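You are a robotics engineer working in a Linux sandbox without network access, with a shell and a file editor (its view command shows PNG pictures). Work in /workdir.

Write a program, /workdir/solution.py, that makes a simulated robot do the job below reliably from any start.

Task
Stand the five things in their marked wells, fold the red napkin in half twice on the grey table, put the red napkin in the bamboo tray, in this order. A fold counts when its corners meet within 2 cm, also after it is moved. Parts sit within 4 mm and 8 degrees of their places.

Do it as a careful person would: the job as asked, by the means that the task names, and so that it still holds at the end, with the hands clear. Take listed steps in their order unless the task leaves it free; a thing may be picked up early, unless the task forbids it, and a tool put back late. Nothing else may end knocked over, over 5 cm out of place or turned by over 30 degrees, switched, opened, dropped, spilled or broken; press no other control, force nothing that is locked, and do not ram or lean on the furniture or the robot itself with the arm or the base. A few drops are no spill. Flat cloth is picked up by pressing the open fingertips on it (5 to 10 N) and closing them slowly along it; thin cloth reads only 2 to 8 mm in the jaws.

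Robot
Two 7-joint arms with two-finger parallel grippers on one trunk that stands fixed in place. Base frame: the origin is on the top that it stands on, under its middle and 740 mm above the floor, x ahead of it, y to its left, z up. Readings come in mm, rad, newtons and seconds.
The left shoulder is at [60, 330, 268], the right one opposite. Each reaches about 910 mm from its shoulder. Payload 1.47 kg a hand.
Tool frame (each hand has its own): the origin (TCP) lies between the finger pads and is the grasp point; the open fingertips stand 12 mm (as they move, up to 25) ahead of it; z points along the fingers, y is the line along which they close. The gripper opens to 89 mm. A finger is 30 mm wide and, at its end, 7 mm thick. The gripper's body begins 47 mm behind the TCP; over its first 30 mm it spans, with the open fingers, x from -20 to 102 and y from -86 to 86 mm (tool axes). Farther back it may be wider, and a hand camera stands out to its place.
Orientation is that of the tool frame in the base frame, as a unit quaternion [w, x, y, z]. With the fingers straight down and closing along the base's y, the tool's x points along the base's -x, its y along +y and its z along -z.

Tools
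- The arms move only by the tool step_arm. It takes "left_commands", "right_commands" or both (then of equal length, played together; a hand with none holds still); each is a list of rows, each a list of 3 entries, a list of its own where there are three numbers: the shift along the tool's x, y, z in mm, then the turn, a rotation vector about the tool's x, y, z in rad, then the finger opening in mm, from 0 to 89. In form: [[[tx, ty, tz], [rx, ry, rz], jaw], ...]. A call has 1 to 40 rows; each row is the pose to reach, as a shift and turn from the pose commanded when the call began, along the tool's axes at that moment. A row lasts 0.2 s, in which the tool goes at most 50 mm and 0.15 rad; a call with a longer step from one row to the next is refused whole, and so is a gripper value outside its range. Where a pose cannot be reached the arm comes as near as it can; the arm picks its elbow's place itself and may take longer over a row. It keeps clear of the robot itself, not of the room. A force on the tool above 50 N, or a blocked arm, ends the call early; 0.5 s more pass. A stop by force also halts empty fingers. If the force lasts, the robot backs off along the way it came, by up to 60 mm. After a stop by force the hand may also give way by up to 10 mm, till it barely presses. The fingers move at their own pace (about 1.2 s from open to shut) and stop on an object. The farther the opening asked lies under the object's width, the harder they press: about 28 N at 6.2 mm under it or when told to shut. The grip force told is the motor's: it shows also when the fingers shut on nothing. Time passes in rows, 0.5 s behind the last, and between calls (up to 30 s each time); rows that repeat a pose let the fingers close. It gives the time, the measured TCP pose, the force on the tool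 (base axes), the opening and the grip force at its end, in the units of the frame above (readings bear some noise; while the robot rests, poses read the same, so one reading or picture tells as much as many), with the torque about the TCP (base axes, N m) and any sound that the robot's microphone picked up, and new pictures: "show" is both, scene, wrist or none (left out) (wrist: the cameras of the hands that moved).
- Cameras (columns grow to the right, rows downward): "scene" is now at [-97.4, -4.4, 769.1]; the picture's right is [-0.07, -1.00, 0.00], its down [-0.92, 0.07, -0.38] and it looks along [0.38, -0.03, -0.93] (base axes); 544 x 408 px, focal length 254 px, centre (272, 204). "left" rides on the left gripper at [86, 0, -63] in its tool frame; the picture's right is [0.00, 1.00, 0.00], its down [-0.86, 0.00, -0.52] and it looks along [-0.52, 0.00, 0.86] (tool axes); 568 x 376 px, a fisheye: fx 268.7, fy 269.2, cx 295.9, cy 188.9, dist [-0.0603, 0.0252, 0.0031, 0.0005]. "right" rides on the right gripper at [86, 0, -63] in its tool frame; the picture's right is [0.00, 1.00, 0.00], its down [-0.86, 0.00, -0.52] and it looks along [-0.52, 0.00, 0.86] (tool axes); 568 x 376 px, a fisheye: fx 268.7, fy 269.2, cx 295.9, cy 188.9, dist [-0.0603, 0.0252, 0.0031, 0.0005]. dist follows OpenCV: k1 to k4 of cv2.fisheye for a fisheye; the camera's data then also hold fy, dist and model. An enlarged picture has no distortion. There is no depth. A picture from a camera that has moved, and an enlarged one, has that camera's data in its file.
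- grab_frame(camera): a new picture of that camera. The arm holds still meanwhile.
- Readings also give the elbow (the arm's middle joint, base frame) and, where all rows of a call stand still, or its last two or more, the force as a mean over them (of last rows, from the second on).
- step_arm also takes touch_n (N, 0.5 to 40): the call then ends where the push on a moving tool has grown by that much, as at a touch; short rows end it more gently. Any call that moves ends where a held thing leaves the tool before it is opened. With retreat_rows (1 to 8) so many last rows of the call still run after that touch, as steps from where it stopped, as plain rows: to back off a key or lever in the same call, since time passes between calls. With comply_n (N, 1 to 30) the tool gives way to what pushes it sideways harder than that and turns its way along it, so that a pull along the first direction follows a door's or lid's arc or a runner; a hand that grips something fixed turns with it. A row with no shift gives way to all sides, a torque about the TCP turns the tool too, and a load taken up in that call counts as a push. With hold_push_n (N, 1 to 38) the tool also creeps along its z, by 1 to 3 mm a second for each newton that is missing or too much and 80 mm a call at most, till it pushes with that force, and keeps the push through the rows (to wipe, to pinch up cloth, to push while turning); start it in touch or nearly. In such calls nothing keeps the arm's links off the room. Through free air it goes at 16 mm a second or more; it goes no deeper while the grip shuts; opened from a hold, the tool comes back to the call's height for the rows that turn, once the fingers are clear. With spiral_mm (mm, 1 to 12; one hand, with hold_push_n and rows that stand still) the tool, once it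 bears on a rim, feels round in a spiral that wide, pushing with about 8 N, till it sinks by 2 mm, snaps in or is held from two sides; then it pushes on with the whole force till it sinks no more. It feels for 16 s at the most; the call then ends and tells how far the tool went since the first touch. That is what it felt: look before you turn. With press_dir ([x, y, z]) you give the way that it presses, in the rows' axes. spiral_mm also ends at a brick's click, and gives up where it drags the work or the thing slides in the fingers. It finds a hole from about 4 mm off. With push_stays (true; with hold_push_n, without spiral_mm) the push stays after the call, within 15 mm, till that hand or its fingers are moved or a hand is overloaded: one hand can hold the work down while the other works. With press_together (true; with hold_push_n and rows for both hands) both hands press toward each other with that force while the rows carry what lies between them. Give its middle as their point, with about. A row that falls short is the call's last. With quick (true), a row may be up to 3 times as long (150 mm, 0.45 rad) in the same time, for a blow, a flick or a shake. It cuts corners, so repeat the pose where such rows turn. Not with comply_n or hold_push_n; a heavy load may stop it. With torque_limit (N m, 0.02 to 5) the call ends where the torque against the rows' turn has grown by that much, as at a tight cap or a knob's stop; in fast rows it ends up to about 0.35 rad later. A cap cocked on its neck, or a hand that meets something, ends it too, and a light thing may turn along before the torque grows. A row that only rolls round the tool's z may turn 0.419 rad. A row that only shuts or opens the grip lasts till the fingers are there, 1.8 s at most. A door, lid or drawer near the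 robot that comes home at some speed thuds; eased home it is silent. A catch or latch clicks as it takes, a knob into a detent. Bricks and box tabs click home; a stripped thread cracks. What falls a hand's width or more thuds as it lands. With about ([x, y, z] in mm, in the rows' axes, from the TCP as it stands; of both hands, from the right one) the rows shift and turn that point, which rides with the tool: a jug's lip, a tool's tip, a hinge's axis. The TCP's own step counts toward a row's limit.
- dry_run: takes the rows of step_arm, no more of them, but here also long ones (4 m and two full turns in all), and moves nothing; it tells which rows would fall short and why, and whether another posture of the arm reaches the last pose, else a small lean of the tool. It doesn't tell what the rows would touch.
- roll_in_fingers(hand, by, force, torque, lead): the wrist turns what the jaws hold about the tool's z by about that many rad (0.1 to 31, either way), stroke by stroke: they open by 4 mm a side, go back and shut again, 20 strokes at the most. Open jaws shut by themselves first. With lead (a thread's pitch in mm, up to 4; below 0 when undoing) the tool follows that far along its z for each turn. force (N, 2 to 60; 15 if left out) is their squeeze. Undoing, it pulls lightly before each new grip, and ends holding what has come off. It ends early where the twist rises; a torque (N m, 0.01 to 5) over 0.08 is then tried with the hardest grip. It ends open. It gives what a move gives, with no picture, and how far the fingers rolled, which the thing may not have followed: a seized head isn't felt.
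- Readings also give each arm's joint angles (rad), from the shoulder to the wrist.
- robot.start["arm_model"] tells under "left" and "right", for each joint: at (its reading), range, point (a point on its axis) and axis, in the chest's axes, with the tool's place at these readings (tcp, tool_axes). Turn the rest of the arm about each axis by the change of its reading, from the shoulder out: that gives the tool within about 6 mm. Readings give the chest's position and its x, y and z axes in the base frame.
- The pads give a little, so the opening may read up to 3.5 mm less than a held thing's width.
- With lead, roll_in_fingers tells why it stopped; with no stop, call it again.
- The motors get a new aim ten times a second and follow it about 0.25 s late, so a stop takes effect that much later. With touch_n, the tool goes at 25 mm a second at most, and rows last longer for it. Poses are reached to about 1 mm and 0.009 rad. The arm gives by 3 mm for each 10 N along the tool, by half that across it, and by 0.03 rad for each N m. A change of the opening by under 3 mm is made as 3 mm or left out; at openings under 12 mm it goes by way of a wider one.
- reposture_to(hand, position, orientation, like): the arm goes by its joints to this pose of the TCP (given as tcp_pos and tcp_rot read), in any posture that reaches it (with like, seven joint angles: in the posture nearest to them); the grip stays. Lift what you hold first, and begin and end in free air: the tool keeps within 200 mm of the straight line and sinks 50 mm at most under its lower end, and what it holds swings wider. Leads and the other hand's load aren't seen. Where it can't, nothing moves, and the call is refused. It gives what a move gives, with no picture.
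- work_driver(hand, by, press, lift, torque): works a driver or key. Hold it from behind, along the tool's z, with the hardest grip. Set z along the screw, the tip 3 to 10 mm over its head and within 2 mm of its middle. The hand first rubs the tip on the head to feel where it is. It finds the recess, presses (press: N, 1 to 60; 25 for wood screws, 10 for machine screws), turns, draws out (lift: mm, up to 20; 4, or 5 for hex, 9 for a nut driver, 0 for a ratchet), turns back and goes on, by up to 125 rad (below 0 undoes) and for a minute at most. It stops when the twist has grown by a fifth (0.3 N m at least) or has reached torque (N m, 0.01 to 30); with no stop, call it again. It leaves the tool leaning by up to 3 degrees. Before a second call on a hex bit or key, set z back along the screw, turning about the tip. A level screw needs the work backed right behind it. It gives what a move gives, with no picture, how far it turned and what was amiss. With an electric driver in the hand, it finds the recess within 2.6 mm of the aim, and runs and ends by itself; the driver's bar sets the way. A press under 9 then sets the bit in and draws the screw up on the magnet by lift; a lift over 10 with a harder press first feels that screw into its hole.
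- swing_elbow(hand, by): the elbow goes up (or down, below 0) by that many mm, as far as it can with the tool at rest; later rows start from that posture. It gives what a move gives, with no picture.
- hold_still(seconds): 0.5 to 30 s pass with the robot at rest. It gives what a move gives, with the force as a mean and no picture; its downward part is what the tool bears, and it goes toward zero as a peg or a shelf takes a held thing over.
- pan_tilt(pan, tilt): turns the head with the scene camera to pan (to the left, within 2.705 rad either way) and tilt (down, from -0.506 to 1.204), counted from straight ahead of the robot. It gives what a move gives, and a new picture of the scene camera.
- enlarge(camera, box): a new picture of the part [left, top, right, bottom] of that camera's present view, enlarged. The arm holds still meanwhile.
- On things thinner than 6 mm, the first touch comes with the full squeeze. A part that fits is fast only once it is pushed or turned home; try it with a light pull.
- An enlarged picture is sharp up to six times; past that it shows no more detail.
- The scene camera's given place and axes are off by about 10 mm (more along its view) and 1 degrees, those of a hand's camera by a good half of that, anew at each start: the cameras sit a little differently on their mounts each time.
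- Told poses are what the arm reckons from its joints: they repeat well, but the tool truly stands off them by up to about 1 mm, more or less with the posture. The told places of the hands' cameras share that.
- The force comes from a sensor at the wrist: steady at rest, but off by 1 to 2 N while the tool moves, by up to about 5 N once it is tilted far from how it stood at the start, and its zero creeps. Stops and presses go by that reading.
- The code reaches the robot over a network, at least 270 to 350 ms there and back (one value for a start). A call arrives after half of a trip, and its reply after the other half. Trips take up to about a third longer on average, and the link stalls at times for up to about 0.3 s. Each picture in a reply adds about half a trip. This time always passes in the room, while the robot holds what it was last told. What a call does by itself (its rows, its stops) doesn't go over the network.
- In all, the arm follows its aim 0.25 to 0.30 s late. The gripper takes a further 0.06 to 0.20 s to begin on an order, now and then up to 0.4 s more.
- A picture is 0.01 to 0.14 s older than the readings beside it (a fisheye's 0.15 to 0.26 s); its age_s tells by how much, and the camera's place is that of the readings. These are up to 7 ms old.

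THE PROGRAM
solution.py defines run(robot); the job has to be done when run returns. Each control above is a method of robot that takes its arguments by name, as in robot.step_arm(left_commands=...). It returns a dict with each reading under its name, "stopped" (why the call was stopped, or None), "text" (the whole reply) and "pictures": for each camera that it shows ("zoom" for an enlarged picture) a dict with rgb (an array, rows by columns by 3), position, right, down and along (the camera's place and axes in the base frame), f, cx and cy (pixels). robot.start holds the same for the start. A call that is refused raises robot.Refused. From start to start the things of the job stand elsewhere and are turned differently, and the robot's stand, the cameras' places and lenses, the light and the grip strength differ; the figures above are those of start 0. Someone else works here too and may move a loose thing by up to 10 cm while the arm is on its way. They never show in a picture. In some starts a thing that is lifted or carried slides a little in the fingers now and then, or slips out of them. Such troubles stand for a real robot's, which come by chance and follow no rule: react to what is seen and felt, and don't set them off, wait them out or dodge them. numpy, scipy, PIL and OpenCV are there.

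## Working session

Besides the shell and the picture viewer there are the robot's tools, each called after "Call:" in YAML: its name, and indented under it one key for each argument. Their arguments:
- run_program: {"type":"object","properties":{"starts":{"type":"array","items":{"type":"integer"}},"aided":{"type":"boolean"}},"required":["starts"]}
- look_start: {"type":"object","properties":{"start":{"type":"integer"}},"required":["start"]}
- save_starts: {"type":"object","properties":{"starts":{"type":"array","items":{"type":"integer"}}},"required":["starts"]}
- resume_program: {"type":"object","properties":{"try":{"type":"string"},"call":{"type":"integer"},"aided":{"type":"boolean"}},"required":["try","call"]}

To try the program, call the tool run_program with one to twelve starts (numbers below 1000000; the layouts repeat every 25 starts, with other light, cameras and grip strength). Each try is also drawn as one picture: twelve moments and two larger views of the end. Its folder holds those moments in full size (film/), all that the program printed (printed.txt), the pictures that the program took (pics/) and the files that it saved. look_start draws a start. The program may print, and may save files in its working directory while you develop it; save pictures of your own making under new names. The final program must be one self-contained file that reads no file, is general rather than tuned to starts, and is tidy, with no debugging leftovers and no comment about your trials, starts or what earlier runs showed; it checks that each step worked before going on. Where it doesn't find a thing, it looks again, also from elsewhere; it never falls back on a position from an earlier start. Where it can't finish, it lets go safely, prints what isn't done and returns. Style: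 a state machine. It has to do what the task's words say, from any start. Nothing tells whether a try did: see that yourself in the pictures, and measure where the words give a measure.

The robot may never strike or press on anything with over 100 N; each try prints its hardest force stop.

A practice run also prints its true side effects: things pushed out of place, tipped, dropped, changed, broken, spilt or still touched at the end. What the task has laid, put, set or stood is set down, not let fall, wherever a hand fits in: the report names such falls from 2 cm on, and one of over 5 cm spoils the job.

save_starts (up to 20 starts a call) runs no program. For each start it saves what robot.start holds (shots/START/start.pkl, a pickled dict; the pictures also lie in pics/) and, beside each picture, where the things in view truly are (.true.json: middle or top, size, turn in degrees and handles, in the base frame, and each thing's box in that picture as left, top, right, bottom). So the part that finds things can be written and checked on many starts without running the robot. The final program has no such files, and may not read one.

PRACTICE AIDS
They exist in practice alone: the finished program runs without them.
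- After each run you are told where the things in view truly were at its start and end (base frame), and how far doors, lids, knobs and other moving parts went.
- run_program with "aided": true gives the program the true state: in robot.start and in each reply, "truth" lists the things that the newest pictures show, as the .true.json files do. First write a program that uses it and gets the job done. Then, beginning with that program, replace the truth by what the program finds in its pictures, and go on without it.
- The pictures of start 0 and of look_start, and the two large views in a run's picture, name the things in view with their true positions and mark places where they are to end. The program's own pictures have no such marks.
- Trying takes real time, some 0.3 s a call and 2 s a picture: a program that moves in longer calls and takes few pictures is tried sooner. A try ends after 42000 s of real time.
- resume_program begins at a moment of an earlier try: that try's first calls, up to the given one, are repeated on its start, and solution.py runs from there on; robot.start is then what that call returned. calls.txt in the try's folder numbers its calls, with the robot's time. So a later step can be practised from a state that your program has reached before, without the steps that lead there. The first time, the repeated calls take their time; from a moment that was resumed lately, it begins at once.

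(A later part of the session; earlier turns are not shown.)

```bash
cd /workdir; cat src/a_motion.py
```

```text
from collections import Counter
from dataclasses import dataclass, replace
from functools import lru_cache
from itertools import combinations, islice, permutations, product

import cv2
import numpy as np
from scipy.optimize import least_squares
from scipy.spatial.transform import Rotation

PI = np.pi
HANDS = ("left", "right")
UP = np.array([0.0, 0.0, 1.0])

# Lengths are in mm and angles in rad, in the base frame. A hand's pose is the array
# [x, y, z, heading, pitch, roll]: heading is the way its camera side faces. A positive pitch
# swings the fingers from straight down toward that way, a positive roll to the left of it.

WALL_X = -115.0         # no part of an arm's axis goes farther back than this
FOOT_ROOM = 74.0        # the hand stays this far from the axis of an arm's foot
FINGERTIP = 23.5        # nearly shut fingertips stand this far ahead of the TCP
GIVE = 0.3              # of an arm along its tool, for each newton
HOVER = 170.0           # at this height a hand is clear of all that stands on the table
LEFT_PARK = np.array([0, -0.1, -0.8, 2.0, 0, 1.3, -2.0])    # joint angles, clear of the tray


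class Trouble(Exception):
    """A step did not work out."""


# ---------------------------------------------------------------- geometry

def unit(angle):
    return np.array([np.cos(angle), np.sin(angle)])


def angle_of(vector):
    return float(np.arctan2(vector[1], vector[0]))


def wrap(angle):
    return (angle + PI) % (2 * PI) - PI


def length(vector):
    return np.linalg.norm(vector, axis=-1)


def turned(points, angle):
    """Plane points turned about the origin."""
    c, s = np.cos(angle), np.sin(angle)
    return np.asarray(points) @ np.array([[c, s], [-s, c]])


def at_height(points, z):
    points = np.asarray(points, float)
    return np.concatenate([points, np.zeros(points.shape[:-1] + (1,)) + z], axis=-1)


def ring(count):
    return unit(np.arange(count) * 2 * PI / count).T


def matrix_of(rotvec):
    return cv2.Rodrigues(np.asarray(rotvec, float))[0]


def rotvec_of(matrix):
    return Rotation.from_matrix(matrix).as_rotvec()


def pose_of(xy, z, heading, pitch=0.0, roll=0.0):
    return np.array([xy[0], xy[1], z, heading, pitch, roll], float)


def axes_of(pose):
    """The tool's axes as the columns of a matrix."""
    (c, s), (cp, sp), (cr, sr) = unit(pose[3:]).T
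    pitched = np.array([[cp * c, s, sp * c], [cp * s, -c, sp * s], [sp, 0.0, -cp]])
    return pitched @ [[1, 0, 0], [0, cr, -sr], [0, sr, cr]]


def raised(pose, by):
    return pose + [0, 0, by, 0, 0, 0]


def hovering(pose):
    return raised(pose, max(0.0, HOVER - pose[2]))


def shifted(pose, by):
    return pose + [by[0], by[1], 0, 0, 0, 0]


def steps_between(start, goal, stride, turn=0.14):
    """Poses from after start up to goal, at most stride and turn apart."""
    change = goal - start
    count = int(np.ceil(max(length(change[:3]) / stride, length(change[3:]) / turn, 1)))
    return [start + change * (i + 1) / count for i in range(count)]


def finger_length(opening):
    """How far the fingertips stand ahead of the TCP."""
    return FINGERTIP - 11.5 * (opening / 89) ** 2.6


@lru_cache
def hand_points(opening):
    """Points all over the fingers, knuckles, camera and the body's near end, in the tool frame."""
    half = opening / 2
    parts = [((-15, 15), (half, half + 8), (6, FINGERTIP)),
             ((-15, 15), (half, half + 13), (-20, 5)),
             ((-15, 15), (half, half + 20), (-33, -20)),
             ((-15, 15), (half, half + 32), (-47, -34)),
             ((-20, 20), (0, max(half + 42, 60)), (-77, -47)),
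             ((30, 102), (0, 22), (-85, -45)),
             ((-42, 42), (0, 55), (-140, -80))]
    points = []
    for part in parts:
        lines = [np.linspace(a, b, int(np.ceil((b - a) / 11)) + 1) for a, b in part]
        points.append(np.stack(np.meshgrid(*lines), -1).reshape(-1, 3))
    points = np.vstack(points)
    return np.vstack([points, points * [1, -1, 1]])


def paced(starts, goals, stride):
    """Straight tracks of equal length that bring each hand through its goals, all in step."""
    tracks = {hand: [starts[hand]] for hand in goals}
    for stage in zip(*goals.values()):
        count = max(len(steps_between(track[-1], goal, stride)) for track, goal in zip(tracks.values(), stage))
        for track, goal in zip(tracks.values(), stage):
            track += list(np.linspace(track[-1], goal, count + 1)[1:])
    return {hand: track[1:] for hand, track in tracks.items()}


# ---------------------------------------------------------------- arms

HAND_BALLS = np.array([[0, 0, 0, 25], [0, 28, -55, 32], [0, -28, -55, 32], [70, 0, -65, 36],
                       [0, 0, -110, 48], [0, 0, -180, 48], [0, 0, -240, 32]])   # middle and radius, in the tool frame
MAST_BALLS = np.array([[-15, 0, z, 50] for z in (30, 100, 170)])    # the same for the head's mast


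def room_between(one, other):
    """The least room between two sets of balls."""
    return (length(one[:, None, :3] - other[:, :3]) - one[:, 3:] - other[:, 3]).min()


class Arm:
    """Kinematics of one arm, to foresee where its joints and its elbow will go."""

    def __init__(self, model, chest):
        self.zero = np.array(model["at"])
        self.low, self.high = np.array(model["range"]).T
        self.points = np.array(model["point"]) + chest
        self.axes = np.array(model["axis"]) / length(model["axis"])[:, None]
        self.tcp = np.array(model["tcp"]) + chest
        self.tool = np.array(model["tool_axes"]).T
        self.foot = self.points[0, :2]

    def forward(self, joints):
        """The TCP, the tool's axes, and a point and the direction of each joint's axis."""
        turn, shift = np.eye(3), np.zeros(3)
        points, axes = np.empty((7, 3)), np.empty((7, 3))
        for i in range(7):
            points[i], axes[i] = turn @ self.points[i] + shift, turn @ self.axes[i]
            step = matrix_of(axes[i] * (joints[i] - self.zero[i]))
            turn, shift = step @ turn, step @ (shift - points[i]) + points[i]
        return turn @ self.tcp + shift, turn @ self.tool, points, axes

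    def solve(self, pose, joints, free=np.ones(7), rounds=10):
        """Joint angles for the pose by least change of the free joints, or None."""
        want, usable = axes_of(pose), free
        for _ in range(rounds):
            tcp, tool, points, axes = self.forward(joints)
            error = np.r_[(pose[:3] - tcp) / 300, cv2.Rodrigues(want @ tool.T)[0].ravel()]
            if np.abs(error).max() < 2e-3:
                return joints
            jacobian = np.vstack([np.cross(axes, tcp - points).T / 300, axes.T]) * usable
            change = jacobian.T @ np.linalg.solve(jacobian @ jacobian.T + 1e-4 * np.eye(6), error)
            wanted = joints + change / max(1.0, 2 * np.abs(change).max())
            joints = np.clip(wanted, self.low + 0.05, self.high - 0.05)
            usable = usable * (joints == wanted)
        return None

    def is_sound(self, joints):
        """Whether there is such a posture and its elbow is off the wall."""
        return joints is not None and self.forward(joints)[2][2:5, 0].min() > WALL_X

    def posture(self, pose):
        """Joint angles for the pose with the elbow as straight up as it can be, or None."""
        wrist = pose[:3] - 247 * axes_of(pose)[:, 2]
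        bearing, side = angle_of(wrist[:2] - self.foot), np.sign(self.axes[0, 2])
        seed = np.array([side * bearing, 0, 0, 2.0, 0, 1.1, side * wrap(bearing - pose[3])])
        joints = self.solve(pose, seed, np.array([1, 1, 0, 1, 1, 1, 1]), 30)
        joints = self.solve(pose, seed, rounds=30) if joints is None else joints
        return joints if self.is_sound(joints) else None

    def follow(self, joints, poses):
        """Joint angles after the poses are followed in turn; None if that is unsound."""
        for pose in poses:
            joints = self.solve(pose, joints)
            if not self.is_sound(joints):
                return None
        return joints

    def meets_wall(self, joints, poses):
        """Whether following the poses would swing the elbow back toward the wall."""
        limit = min(WALL_X - 20, self.forward(joints)[2][2:5, 0].min() - 5)
        for pose in poses:
            joints = self.solve(pose, joints)
            if joints is None or self.forward(joints)[2][2:5, 0].min() < limit:
                return joints is not None
        return False

    def foot_room(self, pose, opening):
        """How near the hand comes to the axis of its own arm's foot."""
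        return length((hand_points(opening) @ axes_of(pose).T + pose[:3])[:, :2] - self.foot).min()

    def balls(self, joints):
        """Balls that fill the arm and its hand, as rows of middle and radius."""
        tcp, tool, points, _ = self.forward(joints)
        links = [np.linspace(points[a], points[b], 6) for a, b in ((1, 3), (3, 5))]
        column = np.linspace(at_height(self.foot, 0), points[1], 5)
        return np.vstack([np.c_[np.vstack([column, *links]), np.full(17, 48)],
                          np.c_[HAND_BALLS[:, :3] @ tool.T + tcp, HAND_BALLS[:, 3]]])

    def elbow_lean(self, joints):
        """How far the elbow stands beside the upright plane through shoulder and wrist."""
        points = self.forward(joints)[2][:, :2] - self.foot
        return abs(turned(points[3], -angle_of(points[4]))[1])


class Rig:
    """The robot's controls in terms of poses in the base frame."""

    def __init__(self, robot):
        self.robot = robot
        self.reading = robot.start
        chest = np.array(robot.start["chest position"])
        self.arms = {hand: Arm(robot.start["arm_model"][hand], chest) for hand in HANDS}
        self.jaw = {hand: min(89.0, self.gap(hand)) for hand in HANDS}
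        self.aim = {hand: self.measured(hand) for hand in HANDS}
        self.fix = {camera: np.zeros(6) for camera in HANDS + ("scene",)}

    def gap(self, hand):
        return float(self.reading[hand + "_finger_gap"])

    def force(self, hand):
        return np.array(self.reading[hand + "_force"], float)

    def joints(self, hand):
        return np.array(self.reading[hand + "_joint angles"], float)

    def measured(self, hand):
        w, x, y, z = self.reading[hand + "_tcp_rot"]
        return (np.array(self.reading[hand + "_tcp_pos"], float),
                Rotation.from_quat([x, y, z, w]).as_matrix())

    def pose(self, hand):
        """The pose last commanded."""
        place, axes = self.aim[hand]
        return np.r_[place, angle_of(axes[:, 0]), np.arcsin(axes[2, 0]), np.arctan2(-axes[2, 1], -axes[2, 2])]

    def rows(self, hand, poses, jaws):
        place, axes = self.aim[hand]
        return [[(axes.T @ (pose[:3] - place)).tolist(),
                 rotvec_of(axes.T @ axes_of(pose)).tolist(), float(jaw)]
                for pose, jaw in zip(poses, jaws)]

    def play(self, tracks, jaws=None, **options):
        """Plays a list of poses for each hand, together. Returns why it stopped, or None.

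        jaws gives a hand one opening, or one for each pose.
        """
        if any(self.arms[hand].meets_wall(self.joints(hand), poses) for hand, poses in tracks.items()):
            return "an elbow would meet the wall"
        count = max(len(poses) for poses in tracks.values())
        jaws = {hand: np.zeros(count) + (jaws or {}).get(hand, self.jaw[hand]) for hand in tracks}
        first = 0
        while first < count:
            last = min(count, first + 40)
            while max(abs(poses[last - 1][3] - poses[first][3]) for poses in tracks.values()) > 2.7:
                last -= 1
            commands = {hand + "_commands": self.rows(hand, poses[first:last], jaws[hand][first:last])
                        for hand, poses in tracks.items()}
            self.reading = self.robot.step_arm(**commands, **options)
            stopped = self.reading["stopped"]
            for hand, poses in tracks.items():
                self.jaw[hand] = float(jaws[hand][last - 1])
                self.aim[hand] = poses[last - 1][:3].copy(), axes_of(poses[last - 1])
                if "hold_push_n" in options and not stopped:
                    self.aim[hand][0][2] = self.measured(hand)[0][2] - GIVE * self.force(hand)[2]
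                elif stopped or self.lag(hand) > 6:
                    self.aim[hand] = self.measured(hand)
            if stopped:
                return stopped
            first = last
        return None

    def lag(self, hand):
        return float(length(self.measured(hand)[0] - self.aim[hand][0]))

    def lines(self, goals, stride=45.0):
        """Tracks in straight lines through each hand's goals, turning the short way to the first."""
        starts = {hand: self.pose(hand) for hand in goals}
        for hand, start in starts.items():
            start[3] = goals[hand][0][3] + wrap(start[3] - goals[hand][0][3])
        return paced(starts, goals, stride)

    def move(self, goals, stride=45.0, jaw=None):
        """Moves the hands in straight lines through their goals, and checks that they arrive."""
        stopped = self.play(self.lines(goals, stride), None if jaw is None else dict.fromkeys(goals, jaw))
        if stopped or any(length(self.measured(hand)[0] - poses[-1][:3]) > 6 for hand, poses in goals.items()):
            raise Trouble(stopped or "a hand fell short of its goal")

    def feel(self, goals, stride, force):
        """Moves the hands slowly toward their goals. Returns whether they met something."""
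        return bool(self.play(self.lines(goals, stride), touch_n=force))

    def set_jaws(self, hands, opening):
        self.play({hand: [self.pose(hand)] for hand in hands}, dict.fromkeys(hands, opening))

    def reaches(self, goals):
        """Whether the robot itself finds each hand's goals in reach, taken in turn."""
        commands = {hand + "_commands": self.rows(hand, poses, [self.jaw[hand]] * len(poses))
                    for hand, poses in goals.items()}
        return "short" not in self.robot.dry_run(**commands)["text"]

    def can_follow(self, hand, goals):
        """Whether an arm can take its hand through the goals from its present posture, and stay sound."""
        poses = self.lines({hand: goals})[hand]
        return self.arms[hand].follow(self.joints(hand), poses) is not None and self.reaches({hand: goals})

    def room_along(self, goals, obstacles):
        """The least room between the arms while the hands go through their goals.

        It is below zero where an arm cannot follow, or meets the robot or a ball given as an obstacle.
        """
        tracks = paced({hand: poses[0] for hand, poses in goals.items()}, goals, 70)
        joints = {hand: self.arms[hand].posture(poses[0]) for hand, poses in goals.items()}
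        room = np.inf
        for stage in zip(*tracks.values()):
            for hand, pose in zip(tracks, stage):
                if joints[hand] is not None:
                    joints[hand] = self.arms[hand].follow(joints[hand], [pose])
                if joints[hand] is None or self.arms[hand].foot_room(pose, 44) < FOOT_ROOM:
                    return -np.inf
            arms = [self.arms[hand].balls(joints[hand]) for hand in joints]
            room = min([room] + [room_between(*pair) for pair in combinations(arms, 2)])
            if room < 0 or room_between(np.vstack(arms), np.vstack([obstacles, MAST_BALLS])) < 0:
                return -np.inf
        return room

    def repose(self, hand, joints):
        """Brings an arm into a posture by its joints, through free air."""
        if self.pose(hand)[2] < HOVER / 2:
            self.move({hand: [hovering(self.pose(hand))]}, 25)
        place, axes = self.arms[hand].forward(joints)[:2]
        x, y, z, w = Rotation.from_matrix(axes).as_quat()
        try:
            self.reading = self.robot.reposture_to(hand=hand, position=place.tolist(),
                                                   orientation=[w, x, y, z], like=joints.tolist())
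        except self.robot.Refused as refusal:
            raise Trouble(f"the {hand} arm cannot change its posture: {refusal}")
        self.aim[hand] = place, axes
        if self.reading["stopped"] or self.lag(hand) > 6:
            self.aim[hand] = self.measured(hand)
            raise Trouble(f"the {hand} arm did not arrive")

    def park_left(self):
        """Takes the left arm out of the way; where no way is found, from a little farther to the left."""
        for attempts_left in (3, 2, 1, 0) if np.abs(self.joints("left") - LEFT_PARK).max() > 0.3 else ():
            try:
                return self.repose("left", LEFT_PARK)
            except Trouble:
                if not attempts_left:
                    raise
                self.play(self.lines({"left": [self.pose("left") + (15, 90, 40, 0, 0, 0)]}))

    def route(self, hand, goal):
        """A straight way to the goal that keeps the arm sound and its elbow up, or None."""
        arm, poses = self.arms[hand], self.lines({hand: [goal]})[hand]
        joints = arm.follow(self.joints(hand), poses)
        return poses if joints is not None and arm.elbow_lean(joints) < 90 else None

    def travel(self, hand, goal, jaw=None):
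        """Takes an empty hand to a pose in free air: straight if it can, else by its joints."""
        poses = self.route(hand, goal)
        if poses is None or self.play({hand: poses}, None if jaw is None else {hand: jaw}) \
                or length(self.measured(hand)[0] - goal[:3]) > 6:
            joints = self.arms[hand].posture(goal)
            if joints is None:
                raise Trouble(f"the {hand} hand cannot reach its goal")
            self.repose(hand, joints)
            if jaw is not None and abs(jaw - self.gap(hand)) > 2:
                self.set_jaws([hand], jaw)

    def look(self, camera, around=None):
        """A new picture at rest: the whole view, or enlarged so that it just holds the points."""
        self.reading = self.robot.hold_still(seconds=0.5)
        if around is None:
            picture = self.robot.grab_frame(camera=camera)["pictures"][camera]
        else:
            whole = self.foreseen(camera)
            pixels = whole.project(np.asarray(around, float))
            size = np.array(whole.rgb.shape[1::-1])
            box = np.r_[np.clip(pixels.min(0), 0, size - 20), np.clip(pixels.max(0) + 1, 20, size)]
            picture = self.robot.enlarge(camera=camera, box=[int(v) for v in box])["pictures"]["zoom"]
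        return View(picture, self.fix[camera], self.hand_of(camera))

    def hand_of(self, camera):
        return (*self.measured(camera), self.gap(camera)) if camera in HANDS else None

    def foreseen(self, camera):
        """The camera's view from where it is now, with the picture taken at the start."""
        picture = dict(self.robot.start["pictures"][camera])
        if camera in HANDS:
            place, axes = self.measured(camera)
            picture["position"] = place + axes @ CAMERA_PLACE
            picture["right"], picture["down"], picture["along"] = CAMERA_AXES @ axes.T
        return View(picture, self.fix[camera])
```

```bash
cd /workdir; cat src/b_vision.py src/c_things.py
```

```text
# ---------------------------------------------------------------- cameras

CAMERA_PLACE = np.array([86.0, 0.0, -63.0])
CAMERA_AXES = np.array([[0, 1, 0], [-0.8555, 0, -0.5178], [-0.5178, 0, 0.8555]])
STRAIGHT_DOWN = 0.544   # the pitch at which a hand's camera looks straight down


class View:
    """A picture and its camera. fix is the camera's true shift and turn on its mount."""

    def __init__(self, picture, fix, hand=None):
        self.picture, self.hand = picture, hand
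        self.rgb = np.asarray(picture["rgb"], np.float32)
        self.focal = np.array([picture["f"], picture.get("fy", picture["f"])], float)
        self.centre = np.array([picture["cx"], picture["cy"]], float) - 0.5
        self.dist = picture["dist"] if picture.get("model") == "fisheye" else None
        self.mount(fix)

    def mount(self, fix):
        told = np.array([self.picture[name] for name in ("right", "down", "along")], float)
        self.place = np.array(self.picture["position"], float) + fix[:3] @ told
        self.axes = matrix_of(fix[3:]).T @ told

    def project(self, points):
        local = (points - self.place) @ self.axes.T
        flat = local[..., :2] / np.maximum(local[..., 2:], 1.0)
        if self.dist is not None:
            radius = np.maximum(length(flat), 1e-9)
            slant = np.arctan(radius)
            bent = slant * np.polyval([*self.dist[::-1], 1.0], slant ** 2)
            flat = flat * (bent / radius)[..., None]
        return flat * self.focal + self.centre

    def sample(self, image, points, outside=0):
        """The image's values where a two-dimensional array of points is seen."""
        return cv2.remap(image, self.project(points).astype(np.float32), None, cv2.INTER_LINEAR,
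                         borderValue=(outside,) * 4)

    def open_part(self):
        """1 where the picture shows the room, 0 where it shows the hand or lies off the lens."""
        mask = np.ones(self.rgb.shape[:2], np.float32)
        if self.dist is not None:
            rows, columns = np.indices(mask.shape)
            mask[np.hypot(columns - self.centre[0], rows - self.centre[1]) > 1.04 * self.focal[0]] = 0
        if self.hand is not None:
            place, axes, opening = self.hand
            half, tip = opening / 2, finger_length(max(opening, 0.0)) + 2
            boxes = [((-17, 17), (side * (half - 2), side * (half + wide)), ends)
                     for side in (-1, 1) for wide, ends in ((14, (-25, tip)), (38, (-60, tip - 44)))]
            for box in boxes + [((-20, 24), (-90, 90), (-70, -45))]:
                corners = np.stack(np.meshgrid(*[np.linspace(*ends, 3) for ends in box]), -1)
                pixels = self.project(corners.reshape(-1, 3) @ axes.T + place)
                cv2.fillConvexPoly(mask, cv2.convexHull(np.clip(pixels, -9e3, 9e3).astype(np.int32)), 0)
        return mask


class Plan:
    """A square grid of places in a level plane; rows run along x and columns along y."""

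    def __init__(self, low, high, cell):
        self.low, self.cell = np.array(low, float), cell
        lines = [np.arange(a, b, cell) for a, b in zip(low, high)]
        self.places = np.stack(np.meshgrid(*lines, indexing="ij"), -1)

    def draw(self, view, image, z, outside=0):
        return view.sample(image, at_height(self.places, z), outside)

    def place_of(self, pixels):
        """Places of (column, row) pairs."""
        return self.low + np.asarray(pixels, float)[..., ::-1] * self.cell

    def pixel_of(self, places):
        return ((np.asarray(places, float) - self.low) / self.cell)[..., ::-1]


def blurred(image, sigma):
    return cv2.GaussianBlur(image, (0, 0), sigma)


def trace_circle(view, image, middle, z, radius, reach, rising=False, mask=None):
    """Follows a level circle's edge, looking reach to either side of where it is expected.

    Returns its middle, its radius and the share of its round that was seen as an edge.
    rising asks for an image that grows brighter outward.
    """
    ways, middle = ring(72), np.array(middle, float)
    mask = view.open_part() if mask is None else mask
    share = 0.0
    for span in (reach, max(reach / 2.5, 1.2), 1.2):
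        offsets = np.linspace(-span, span, 41)
        points = at_height(middle + ways[:, None] * (radius + offsets)[:, None], z)
        slope = np.gradient(view.sample(image, points).reshape(72, 41, -1), offsets, axis=1)
        slope = slope.mean(-1) if rising else length(slope)
        slope[:, [0, -1]] = 0
        best = slope.argmax(1)
        usable = (view.sample(mask, points).min(1) > 0.99) & (slope.max(1) > 1.5) & (best > 1) & (best < 39)
        if usable.sum() < 12:
            return middle, radius, 0.0
        design, edges = np.c_[ways, np.ones(72)][usable], offsets[best][usable]
        weights, change = np.ones(len(edges)), np.zeros(3)
        for scale in (span, span / 2, span / 4, 0.35, 0.35):
            change = np.linalg.solve((design.T * weights) @ design + np.diag([0.05, 0.05, 2.0]),
                                     (design.T * weights) @ edges)
            weights = 1 / (1 + ((edges - design @ change) / scale) ** 2) ** 2
        middle, radius = middle + change[:2], radius + change[2]
        share = np.sum(np.abs(edges - design @ change) < 0.6) / 72
    return middle, radius, share


# ---------------------------------------------------------------- tray

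TRAY_SIZE = np.array([300.0, 258.0])
TRAY_RIM = 20.0
TRAY_FLOOR = 5.0
TRAY_OPEN = np.array([[-64.0, -123.0], [144.0, 123.0]])    # the open part, from the tray's middle
WELL_TOP = 21.5
WELLS = np.array([[-112.0, y] for y in (-100.0, -54.0, -6.0, 39.0, 90.0)])
WELL_RADII = np.array([16.0, 16.0, 18.0, 13.0, 28.0])


def on_tray(tray, points):
    """Base-frame places of points given in the frame of a tray at (x, y, turn)."""
    return tray[:2] + turned(points, tray[2])


def beyond_tray(tray, places):
    """How far places lie outside the tray; below zero they lie within it."""
    return (np.abs(turned(places - tray[:2], -tray[2])) - TRAY_SIZE / 2).max(-1)


def corners_of(low, high):
    return np.array([low, [high[0], low[1]], high, [low[0], high[1]]], float)


def find_tray(view):
    """The tray's rough (x, y, turn): a yellow rectangle of its size with no yellow round it."""
    plan = Plan((-20, -400), (680, 660), 5.0)
    red, green, blue = np.moveaxis(plan.draw(view, blurred(view.rgb, 1.0), TRAY_RIM) + 8, -1, 0)
    tint = np.log(np.sqrt(red * green) / blue)
    table = np.abs(plan.places - (250, 0)).max(-1) < 220
    table &= red / green < 1.25 * np.percentile((red / green)[table], 10)
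    least_tint = np.median(tint[table]) + np.where(red > 250, 0.06, 0.22)   # glare washes it out
    yellow = ((tint > least_tint) & (green > 0.62 * red) & (green > 0.6 * np.median(green[table]))).astype(np.float32)
    offsets = Plan((-225, -225), (226, 226), 5.0).places
    best = (0.0, None)
    for turn in np.radians(np.arange(-24, 25, 3)):
        beyond = beyond_tray(np.array([0, 0, turn]), offsets)
        inner, outer = beyond < 0, (beyond > 0) & (beyond < 30)
        pattern = (inner / inner.sum() - 0.8 * outer / outer.sum()).astype(np.float32)
        score = cv2.filter2D(yellow, -1, pattern, borderType=cv2.BORDER_CONSTANT)
        if score.max() > best[0]:
            best = score.max(), np.r_[plan.places.reshape(-1, 2)[score.argmax()], turn]
    return best[1] if best[0] > 0.5 else None


def find_wells(view, tray, wanted, reach):
    """Middles of the wanted wells, by number, that are seen within reach of where they were."""
    light = blurred(view.rgb[..., :2].mean(-1), 0.8)
    mask = view.open_part()
    middles = on_tray(tray, WELLS)
    margin = reach + 45
    plan = Plan(middles.min(0) - margin, middles.max(0) + margin, 1.0)
    flat = blurred(np.log(plan.draw(view, light, WELL_TOP) + 10), 1.5)
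    clear = cv2.erode(plan.draw(view, mask, WELL_TOP), np.ones((9, 9)))
    slopes = np.array(np.gradient(flat)) * clear
    slopes *= 0.03 / np.maximum(np.hypot(*slopes), 0.03)
    offsets = Plan((-32, -32), (33, 33), 1.0).places
    rims = {}
    for i in wanted:
        band = np.exp(-0.5 * (length(offsets) - WELL_RADII[i]) ** 2)
        outward = offsets / np.maximum(length(offsets), 1)[..., None] * (band / band.sum())[..., None]
        rims[i] = sum(cv2.filter2D(slopes[k].astype(np.float32), -1, outward[..., k]) for k in (0, 1))
    shifts = Plan((-reach, -reach), (reach + 1, reach + 1), 1.0).places
    broad = {i: cv2.dilate(rim, np.ones((7, 7))) + rim for i, rim in rims.items()}
    best = (-np.inf, middles)
    for turn in np.radians(np.arange(-6, 7, 2)):
        row = middles[2] + turned(middles - middles[2], turn)
        score = sum(cv2.remap(broad[i], plan.pixel_of(row[i] + shifts).astype(np.float32), None, 1)
                    for i in wanted) - 0.01 * abs(turn)
        if score.max() > best[0]:
            best = score.max(), row + shifts.reshape(-1, 2)[score.argmax()]
    found = {}
    for i in wanted:
        near = np.where(length(plan.places - best[1][i]) < 7, rims[i], -1)
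        guess = plan.places.reshape(-1, 2)[near.argmax()]
        middle, radius, share = trace_circle(view, light, guess, WELL_TOP, WELL_RADII[i], 3.0, True, mask)
        if share > 0.5 and abs(radius / WELL_RADII[i] - 1) < 0.12:
            found[i] = middle
    return found


def word_slimness(view, tray, well):
    """Length over height of the word that is printed beside a well."""
    cells = Plan((-83, WELLS[well, 1] - 21), (-69, WELLS[well, 1] + 21), 0.4).places
    light = view.sample(view.rgb.mean(-1), at_height(on_tray(tray, cells), WELL_TOP))
    paper = cv2.morphologyEx(blurred(light, 1.0), cv2.MORPH_CLOSE, np.ones((11, 11)))
    ink = 1 - blurred(light, 1.0) / np.maximum(paper, 1)
    across, along = cells[ink > 0.45 * np.percentile(ink, 98)].T
    return np.ptp(np.percentile(along, [3, 97])) / max(np.ptp(np.percentile(across, [8, 92])), 1.0)


def read_labels(view, tray):
    """The well for each label. Three go by their size; PEPPER is a slimmer word than SALT."""
    salt, pepper = sorted((0, 1), key=lambda well: word_slimness(view, tray, well))
    return {"SALT": salt, "PEPPER": pepper, "OIL": 2, "PICKS": 3, "WATER": 4}


def calibrate(sightings, tray, fix, known):
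    """Fits the tray's place, and the camera's mount unless it is known, to the wells as seen.

    sightings lists (view, well numbers, pixels). Returns the tray, the camera's fix and
    the largest miss in mm.
    """
    def misses(values):
        found = []
        for view, numbers, pixels in sightings:
            view.mount(values[3:])
            wells = at_height(on_tray(values[:3], WELLS[numbers]), WELL_TOP)
            found.append((view.project(wells) - pixels) * (view.place[2] - WELL_TOP) / view.focal)
        return np.concatenate(found).ravel()

    guess = np.r_[tray, fix]
    spread = np.r_[100, 100, 0.1, np.array([5, 5, 8, 0.01, 0.01, 0.01]) * (0.02 if known else 1)]
    fit = least_squares(lambda values: np.r_[misses(values) / 0.5, (values - guess) / spread],
                        guess, x_scale=spread)
    return fit.x[:3], fit.x[3:], np.abs(misses(fit.x)).max()


# ---------------------------------------------------------------- the five things

@dataclass(frozen=True)
class Kind:
    """A thing's shape, its look and where it is gripped."""
    name: str
    label: str      # of its well
    radius: float   # where it is gripped
    height: float
    top: float      # radius of its top
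    shade: tuple    # its side against the table: log brightness, log red/green, log blue/green
    grip: float     # height of the TCP on it
    reach: float    # how far the TCP stands short of its axis

    @property
    def opening(self):
        return 2 * self.radius + 20


KINDS = (Kind("toothpick case", "PICKS", 12, 72, 12.3, (-0.75, -0.18, 0.16), 66, 13),
         Kind("water cup", "WATER", 28.5, 72, 29.2, (-0.5, 0.0, 0.0), 74, 11),
         Kind("oil cruet", "OIL", 17, 76, 12.4, (-0.75, -0.13, -0.38), 54, 13),
         Kind("pepper shaker", "PEPPER", 15, 63, 14.2, (-1.05, 0.0, 0.0), 58, 14),
         Kind("salt shaker", "SALT", 15, 63, 14.2, (-0.1, 0.04, -0.07), 58, 14))
GRIP_PITCH = 0.8
PLACING_HEADING = 2.07  # from the tray's x axis; leaves the fingers room among the wells
CARRY_HEIGHT = 95.0     # of a carried thing's foot
LEAST_SCORE = 0.15


def shades_of(view):
    """Log brightness, log red/green and log blue/green of each pixel, against the table's grey."""
    red, green, blue = np.moveaxis(np.log(blurred(view.rgb, 0.7) + 5), -1, 0)
    shades = np.stack([(red + green + blue) / 3, red - green, blue - green], -1)
    table = Plan((120, -420), (480, 80), 8.0)
    seen = table.draw(view, view.open_part(), 0) > 0.99
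    samples = table.draw(view, shades, 0)[seen] if seen.any() else shades.reshape(-1, 3)
    unred = samples[:, 1] < np.percentile(samples[:, 1], 10) + 0.25
    return shades - np.median(samples[unred], axis=0)


def edge_ways(image, seen):
    """The cosine and the sine of twice each cell's slope angle, fading where there is no edge."""
    along_x, along_y = np.gradient(blurred(image, 0.7), axis=(0, 1))
    xx, yy, xy = [(a * b).sum(-1) for a, b in ((along_x,) * 2, (along_y,) * 2, (along_x, along_y))]
    weight = seen / (xx + yy + 0.05 ** 2)
    return (xx - yy) * weight, 2 * xy * weight


def bell(offsets, sigma):
    return np.exp(-0.5 * (offsets / sigma) ** 2)


def mean_under(image, weights):
    return cv2.filter2D(image, -1, weights / np.abs(weights).sum())


def ring_evidence(image, seen, radius):
    """For each cell of a plan, how fully edges run round it at that many cells."""
    offsets = Plan((-int(radius) - 3,) * 2, (int(radius) + 4,) * 2, 1.0).places
    band = bell(length(offsets) - radius, 0.7)
    twice = unit(2 * np.arctan2(offsets[..., 1], offsets[..., 0]))
    return sum(cv2.filter2D(edges, -1, band * part) for edges, part in zip(edge_ways(image, seen), twice)) / band.sum()


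def standing_scores(views, kinds, plan, floor=0.0):
    """How well each kind's top edge and side shade fit at each place of the plan."""
    scores = {kind: np.full(plan.places.shape[:2], 0.3 * np.log(0.1)) for kind in kinds}
    counts = {kind: np.full(plan.places.shape[:2], 0.3) for kind in kinds}
    for view in views:
        shades, mask = shades_of(view), view.open_part()
        sides = [plan.draw(view, shades, floor + z) for z in (22, 30, 38)]
        for kind in kinds:
            top = floor + kind.height
            seen = cv2.erode(plan.draw(view, mask, top), np.ones((5, 5)))
            edge = ring_evidence(plan.draw(view, shades, top), seen, kind.top / plan.cell)
            match = np.mean([1 / (1 + (((side - kind.shade) / (0.4, 0.13, 0.15)) ** 2).sum(-1))
                             for side in sides], axis=0)
            fit = blurred(edge * (0.2 + 0.8 * match), 0.6)
            scores[kind] += seen * np.log(np.maximum(fit, 0.02))
            counts[kind] += seen
    return {kind: np.exp(scores[kind] / counts[kind]) for kind in kinds}


def find_things(views, kinds, plan, free):
    """Places of those of the kinds that stand on the plan's free cells, no two in one spot."""
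    choices = []
    for kind, score in standing_scores(views, kinds, plan).items():
        score *= free
        peaks = [(LEAST_SCORE, kind, None)]
        while len(peaks) < 4 and score.max() > LEAST_SCORE:
            place = plan.places.reshape(-1, 2)[score.argmax()]
            peaks.append((score.max(), kind, place))
            score[length(plan.places - place) < 22] = 0
        choices.append(peaks)

    def worth(choice):
        standing = [(kind, place) for _, kind, place in choice if place is not None]
        apart = all(length(p - q) > a.radius + b.radius - 4 for (a, p), (b, q) in combinations(standing, 2))
        return apart * sum(score for score, _, _ in choice)

    return {kind: place for _, kind, place in max(product(*choices), key=worth) if place is not None}


def trace_top(view, kind, place, floor, reach, mask=None):
    """The middle of a thing's top, if its round edge shows within reach of the place."""
    shades, z = blurred(np.log(view.rgb + 10), 0.6), floor + kind.height
    mask = view.open_part() if mask is None else mask
    plan = Plan(place - reach - kind.top - 6, place + reach + kind.top + 6, 1.0)
    evidence = ring_evidence(2 * plan.draw(view, shades, z), plan.draw(view, mask, z), kind.top)
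    guess = plan.places.reshape(-1, 2)[np.argmax(evidence * (length(plan.places - place) < reach))]
    middle, radius, share = trace_circle(view, 60 * shades, guess, z, kind.top, 3.0, mask=mask)
    return middle if share > 0.55 and abs(radius / kind.top - 1) < 0.17 else None


def grip_pose(kind, place, floor, heading):
    """The hand's pose that grips a thing whose foot is at that place and height."""
    return pose_of(place - kind.reach * unit(heading), floor + kind.grip, heading, GRIP_PITCH)


def clearance(pose, opening, others):
    """The least room between the hand and the other things, given as (kind, place, floor)."""
    points = hand_points(opening) @ axes_of(pose).T + pose[:3]
    room = [np.hypot(np.maximum(length(points[:, :2] - place) - kind.radius, 0),
                     np.maximum(points[:, 2] - floor - kind.height, 0)).min()
            for kind, place, floor in others]
    return min(room, default=np.inf)


def approach_pose(grip):
    """From here the hand's camera sees the thing that it is about to grip."""
    return raised(shifted(grip, -25 * unit(grip[3])), 68)


def carry_poses(kind, grip, well, heading):
    """From the grip up, round the robot's trunk, to where the well shows beyond the thing."""
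    behind = well - (2.3 * kind.top + 30) * unit(heading)
    return [raised(grip, CARRY_HEIGHT), grip_pose(kind, (max(grip[0], 310), -50), CARRY_HEIGHT, heading),
            grip_pose(kind, behind, CARRY_HEIGHT, heading)]


def ways_to_grip(arm, kind, place, others, well, placing_heading):
    """Grips by which the thing can be taken to its well, the best first, as (hold, heading)."""
    rated = []
    for slant, shy in product(np.radians(np.arange(-176, 177, 8)), (0, 4)):
        hold, heading = replace(kind, reach=kind.reach + shy), angle_of(place - arm.foot) + slant
        grip = grip_pose(hold, place, 0.0, heading)
        room = clearance(grip, kind.opening, others)
        if room > 3 and arm.foot_room(grip, kind.opening) > FOOT_ROOM:
            rated.append((min(room, 20) - 3 * abs(slant - 1.6) - 3 * shy, hold, heading, grip))
    for _, hold, heading, grip in sorted(rated, key=lambda way: -way[0]):
        stops = [approach_pose(grip), grip, *carry_poses(hold, grip, well, placing_heading)]
        joints = arm.posture(stops[0])
        poses = [pose for a, b in zip(stops, stops[1:]) for pose in steps_between(a, b, 60, 0.3)]
        if joints is not None and arm.follow(joints, poses) is not None:
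            yield hold, heading


# ---- a thing that has fallen over

FALLEN_PITCH = -0.35    # of the grip on it; a quarter turn upward from there stands it on its far end
LEAST_LYING_SCORE = 0.11
LEAST_MARKS = 0.12      # the contrast on a thing's top


def find_fallen(views, kind, plan, free, turns, floor=0.0):
    """The score, place and turn at which the long edges, ends and shade of a lying thing fit best."""
    size = 2 * int(kind.height / 4 + 8)
    offsets = Plan((-size,) * 2, (size + 1,) * 2, plan.cell).places
    scores, counts = np.full((len(turns), *plan.places.shape[:2]), 0.3 * np.log(0.05)), 0.3
    for view in views:
        shades = shades_of(view)
        flank, back = [plan.draw(view, shades, floor + share * kind.radius) for share in (1.0, 1.85)]
        seen = cv2.erode(plan.draw(view, view.open_part(), floor + kind.radius), np.ones((5, 5)))
        edges = np.array([edge_ways(flank, seen), edge_ways(back, seen)])
        match = 1 / (1 + (((flank - kind.shade) / (0.6, 0.13, 0.15)) ** 2).sum(-1))
        for score, turn in zip(scores, turns):
            along, across = np.moveaxis(turned(offsets, -turn), -1, 0)
            on_flank, on_back = np.tensordot(edges, unit(2 * turn), (1, 0))
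            within, wide = np.abs(along) < 0.45 * kind.height, np.abs(across) < 0.7 * kind.radius
            one, other = [np.maximum(mean_under(-on_flank, within * bell(across - side * kind.radius, 2.5)), 0)
                          for side in (-1.05, 1.05)]
            ends = np.maximum(mean_under(on_back, wide * bell(np.abs(along) - kind.height / 2, 2.5)), 0)
            fit = np.sqrt(one * other) * (0.3 + 2 * ends) * (0.2 + 0.8 * mean_under(match, 1.0 * within * wide))
            score += seen * np.log(np.maximum(fit, 0.02))
        counts += seen
    scores = np.exp(scores / counts) * free
    turn, row, column = np.unravel_index(scores.argmax(), scores.shape)
    return scores.max(), plan.places[row, column], turns[turn]


def end_marks(view, kind, place, floor, heading):
    """The contrast on the end of a lying thing that points toward heading. Its foot is plain."""
    spots = Plan((-kind.radius - 12,) * 2, (kind.radius + 12.5,) * 2, 1.0).places
    face = view.sample(np.log(view.rgb + 10), at_height(
        place + kind.height / 2 * unit(heading) + spots[..., :1] * unit(heading + PI / 2),
        floor + kind.radius + spots[..., 1:]))
    rim = np.maximum(*[ring_evidence(2 * face, 1.0, radius) for radius in (kind.top, kind.radius)])
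    middle = spots.reshape(-1, 2)[np.argmax(rim * (length(spots) < 8))]
    return face.mean(-1)[length(spots - middle) < 0.65 * kind.top].std()


def lying_posts(kind, place, turn):
    """Three low standing things, as (kind, place, floor), that take up the room of a lying one."""
    post = replace(kind, height=2 * kind.radius)
    return [(post, place + share * (kind.height / 2 - kind.radius / 2) * unit(turn), 0.0) for share in (-1, 0, 1)]


def fallen_grip(kind, place, floor, heading, pitch=FALLEN_PITCH):
    """The hand's pose that grips a lying thing near the end that points toward heading."""
    return pose_of(place + (kind.grip - 5 - kind.height / 2 - 15 * (pitch - FALLEN_PITCH)) * unit(heading),
                   floor + max(30.0, kind.radius + 10), heading, pitch)


def stood_up(kind, place, heading):
    """The pose in which that grip has the thing standing at the place."""
    short = max(30.0 - kind.radius, 10.0)
    return pose_of(place - short * unit(heading), kind.grip - 5, heading, FALLEN_PITCH + PI / 2)
```

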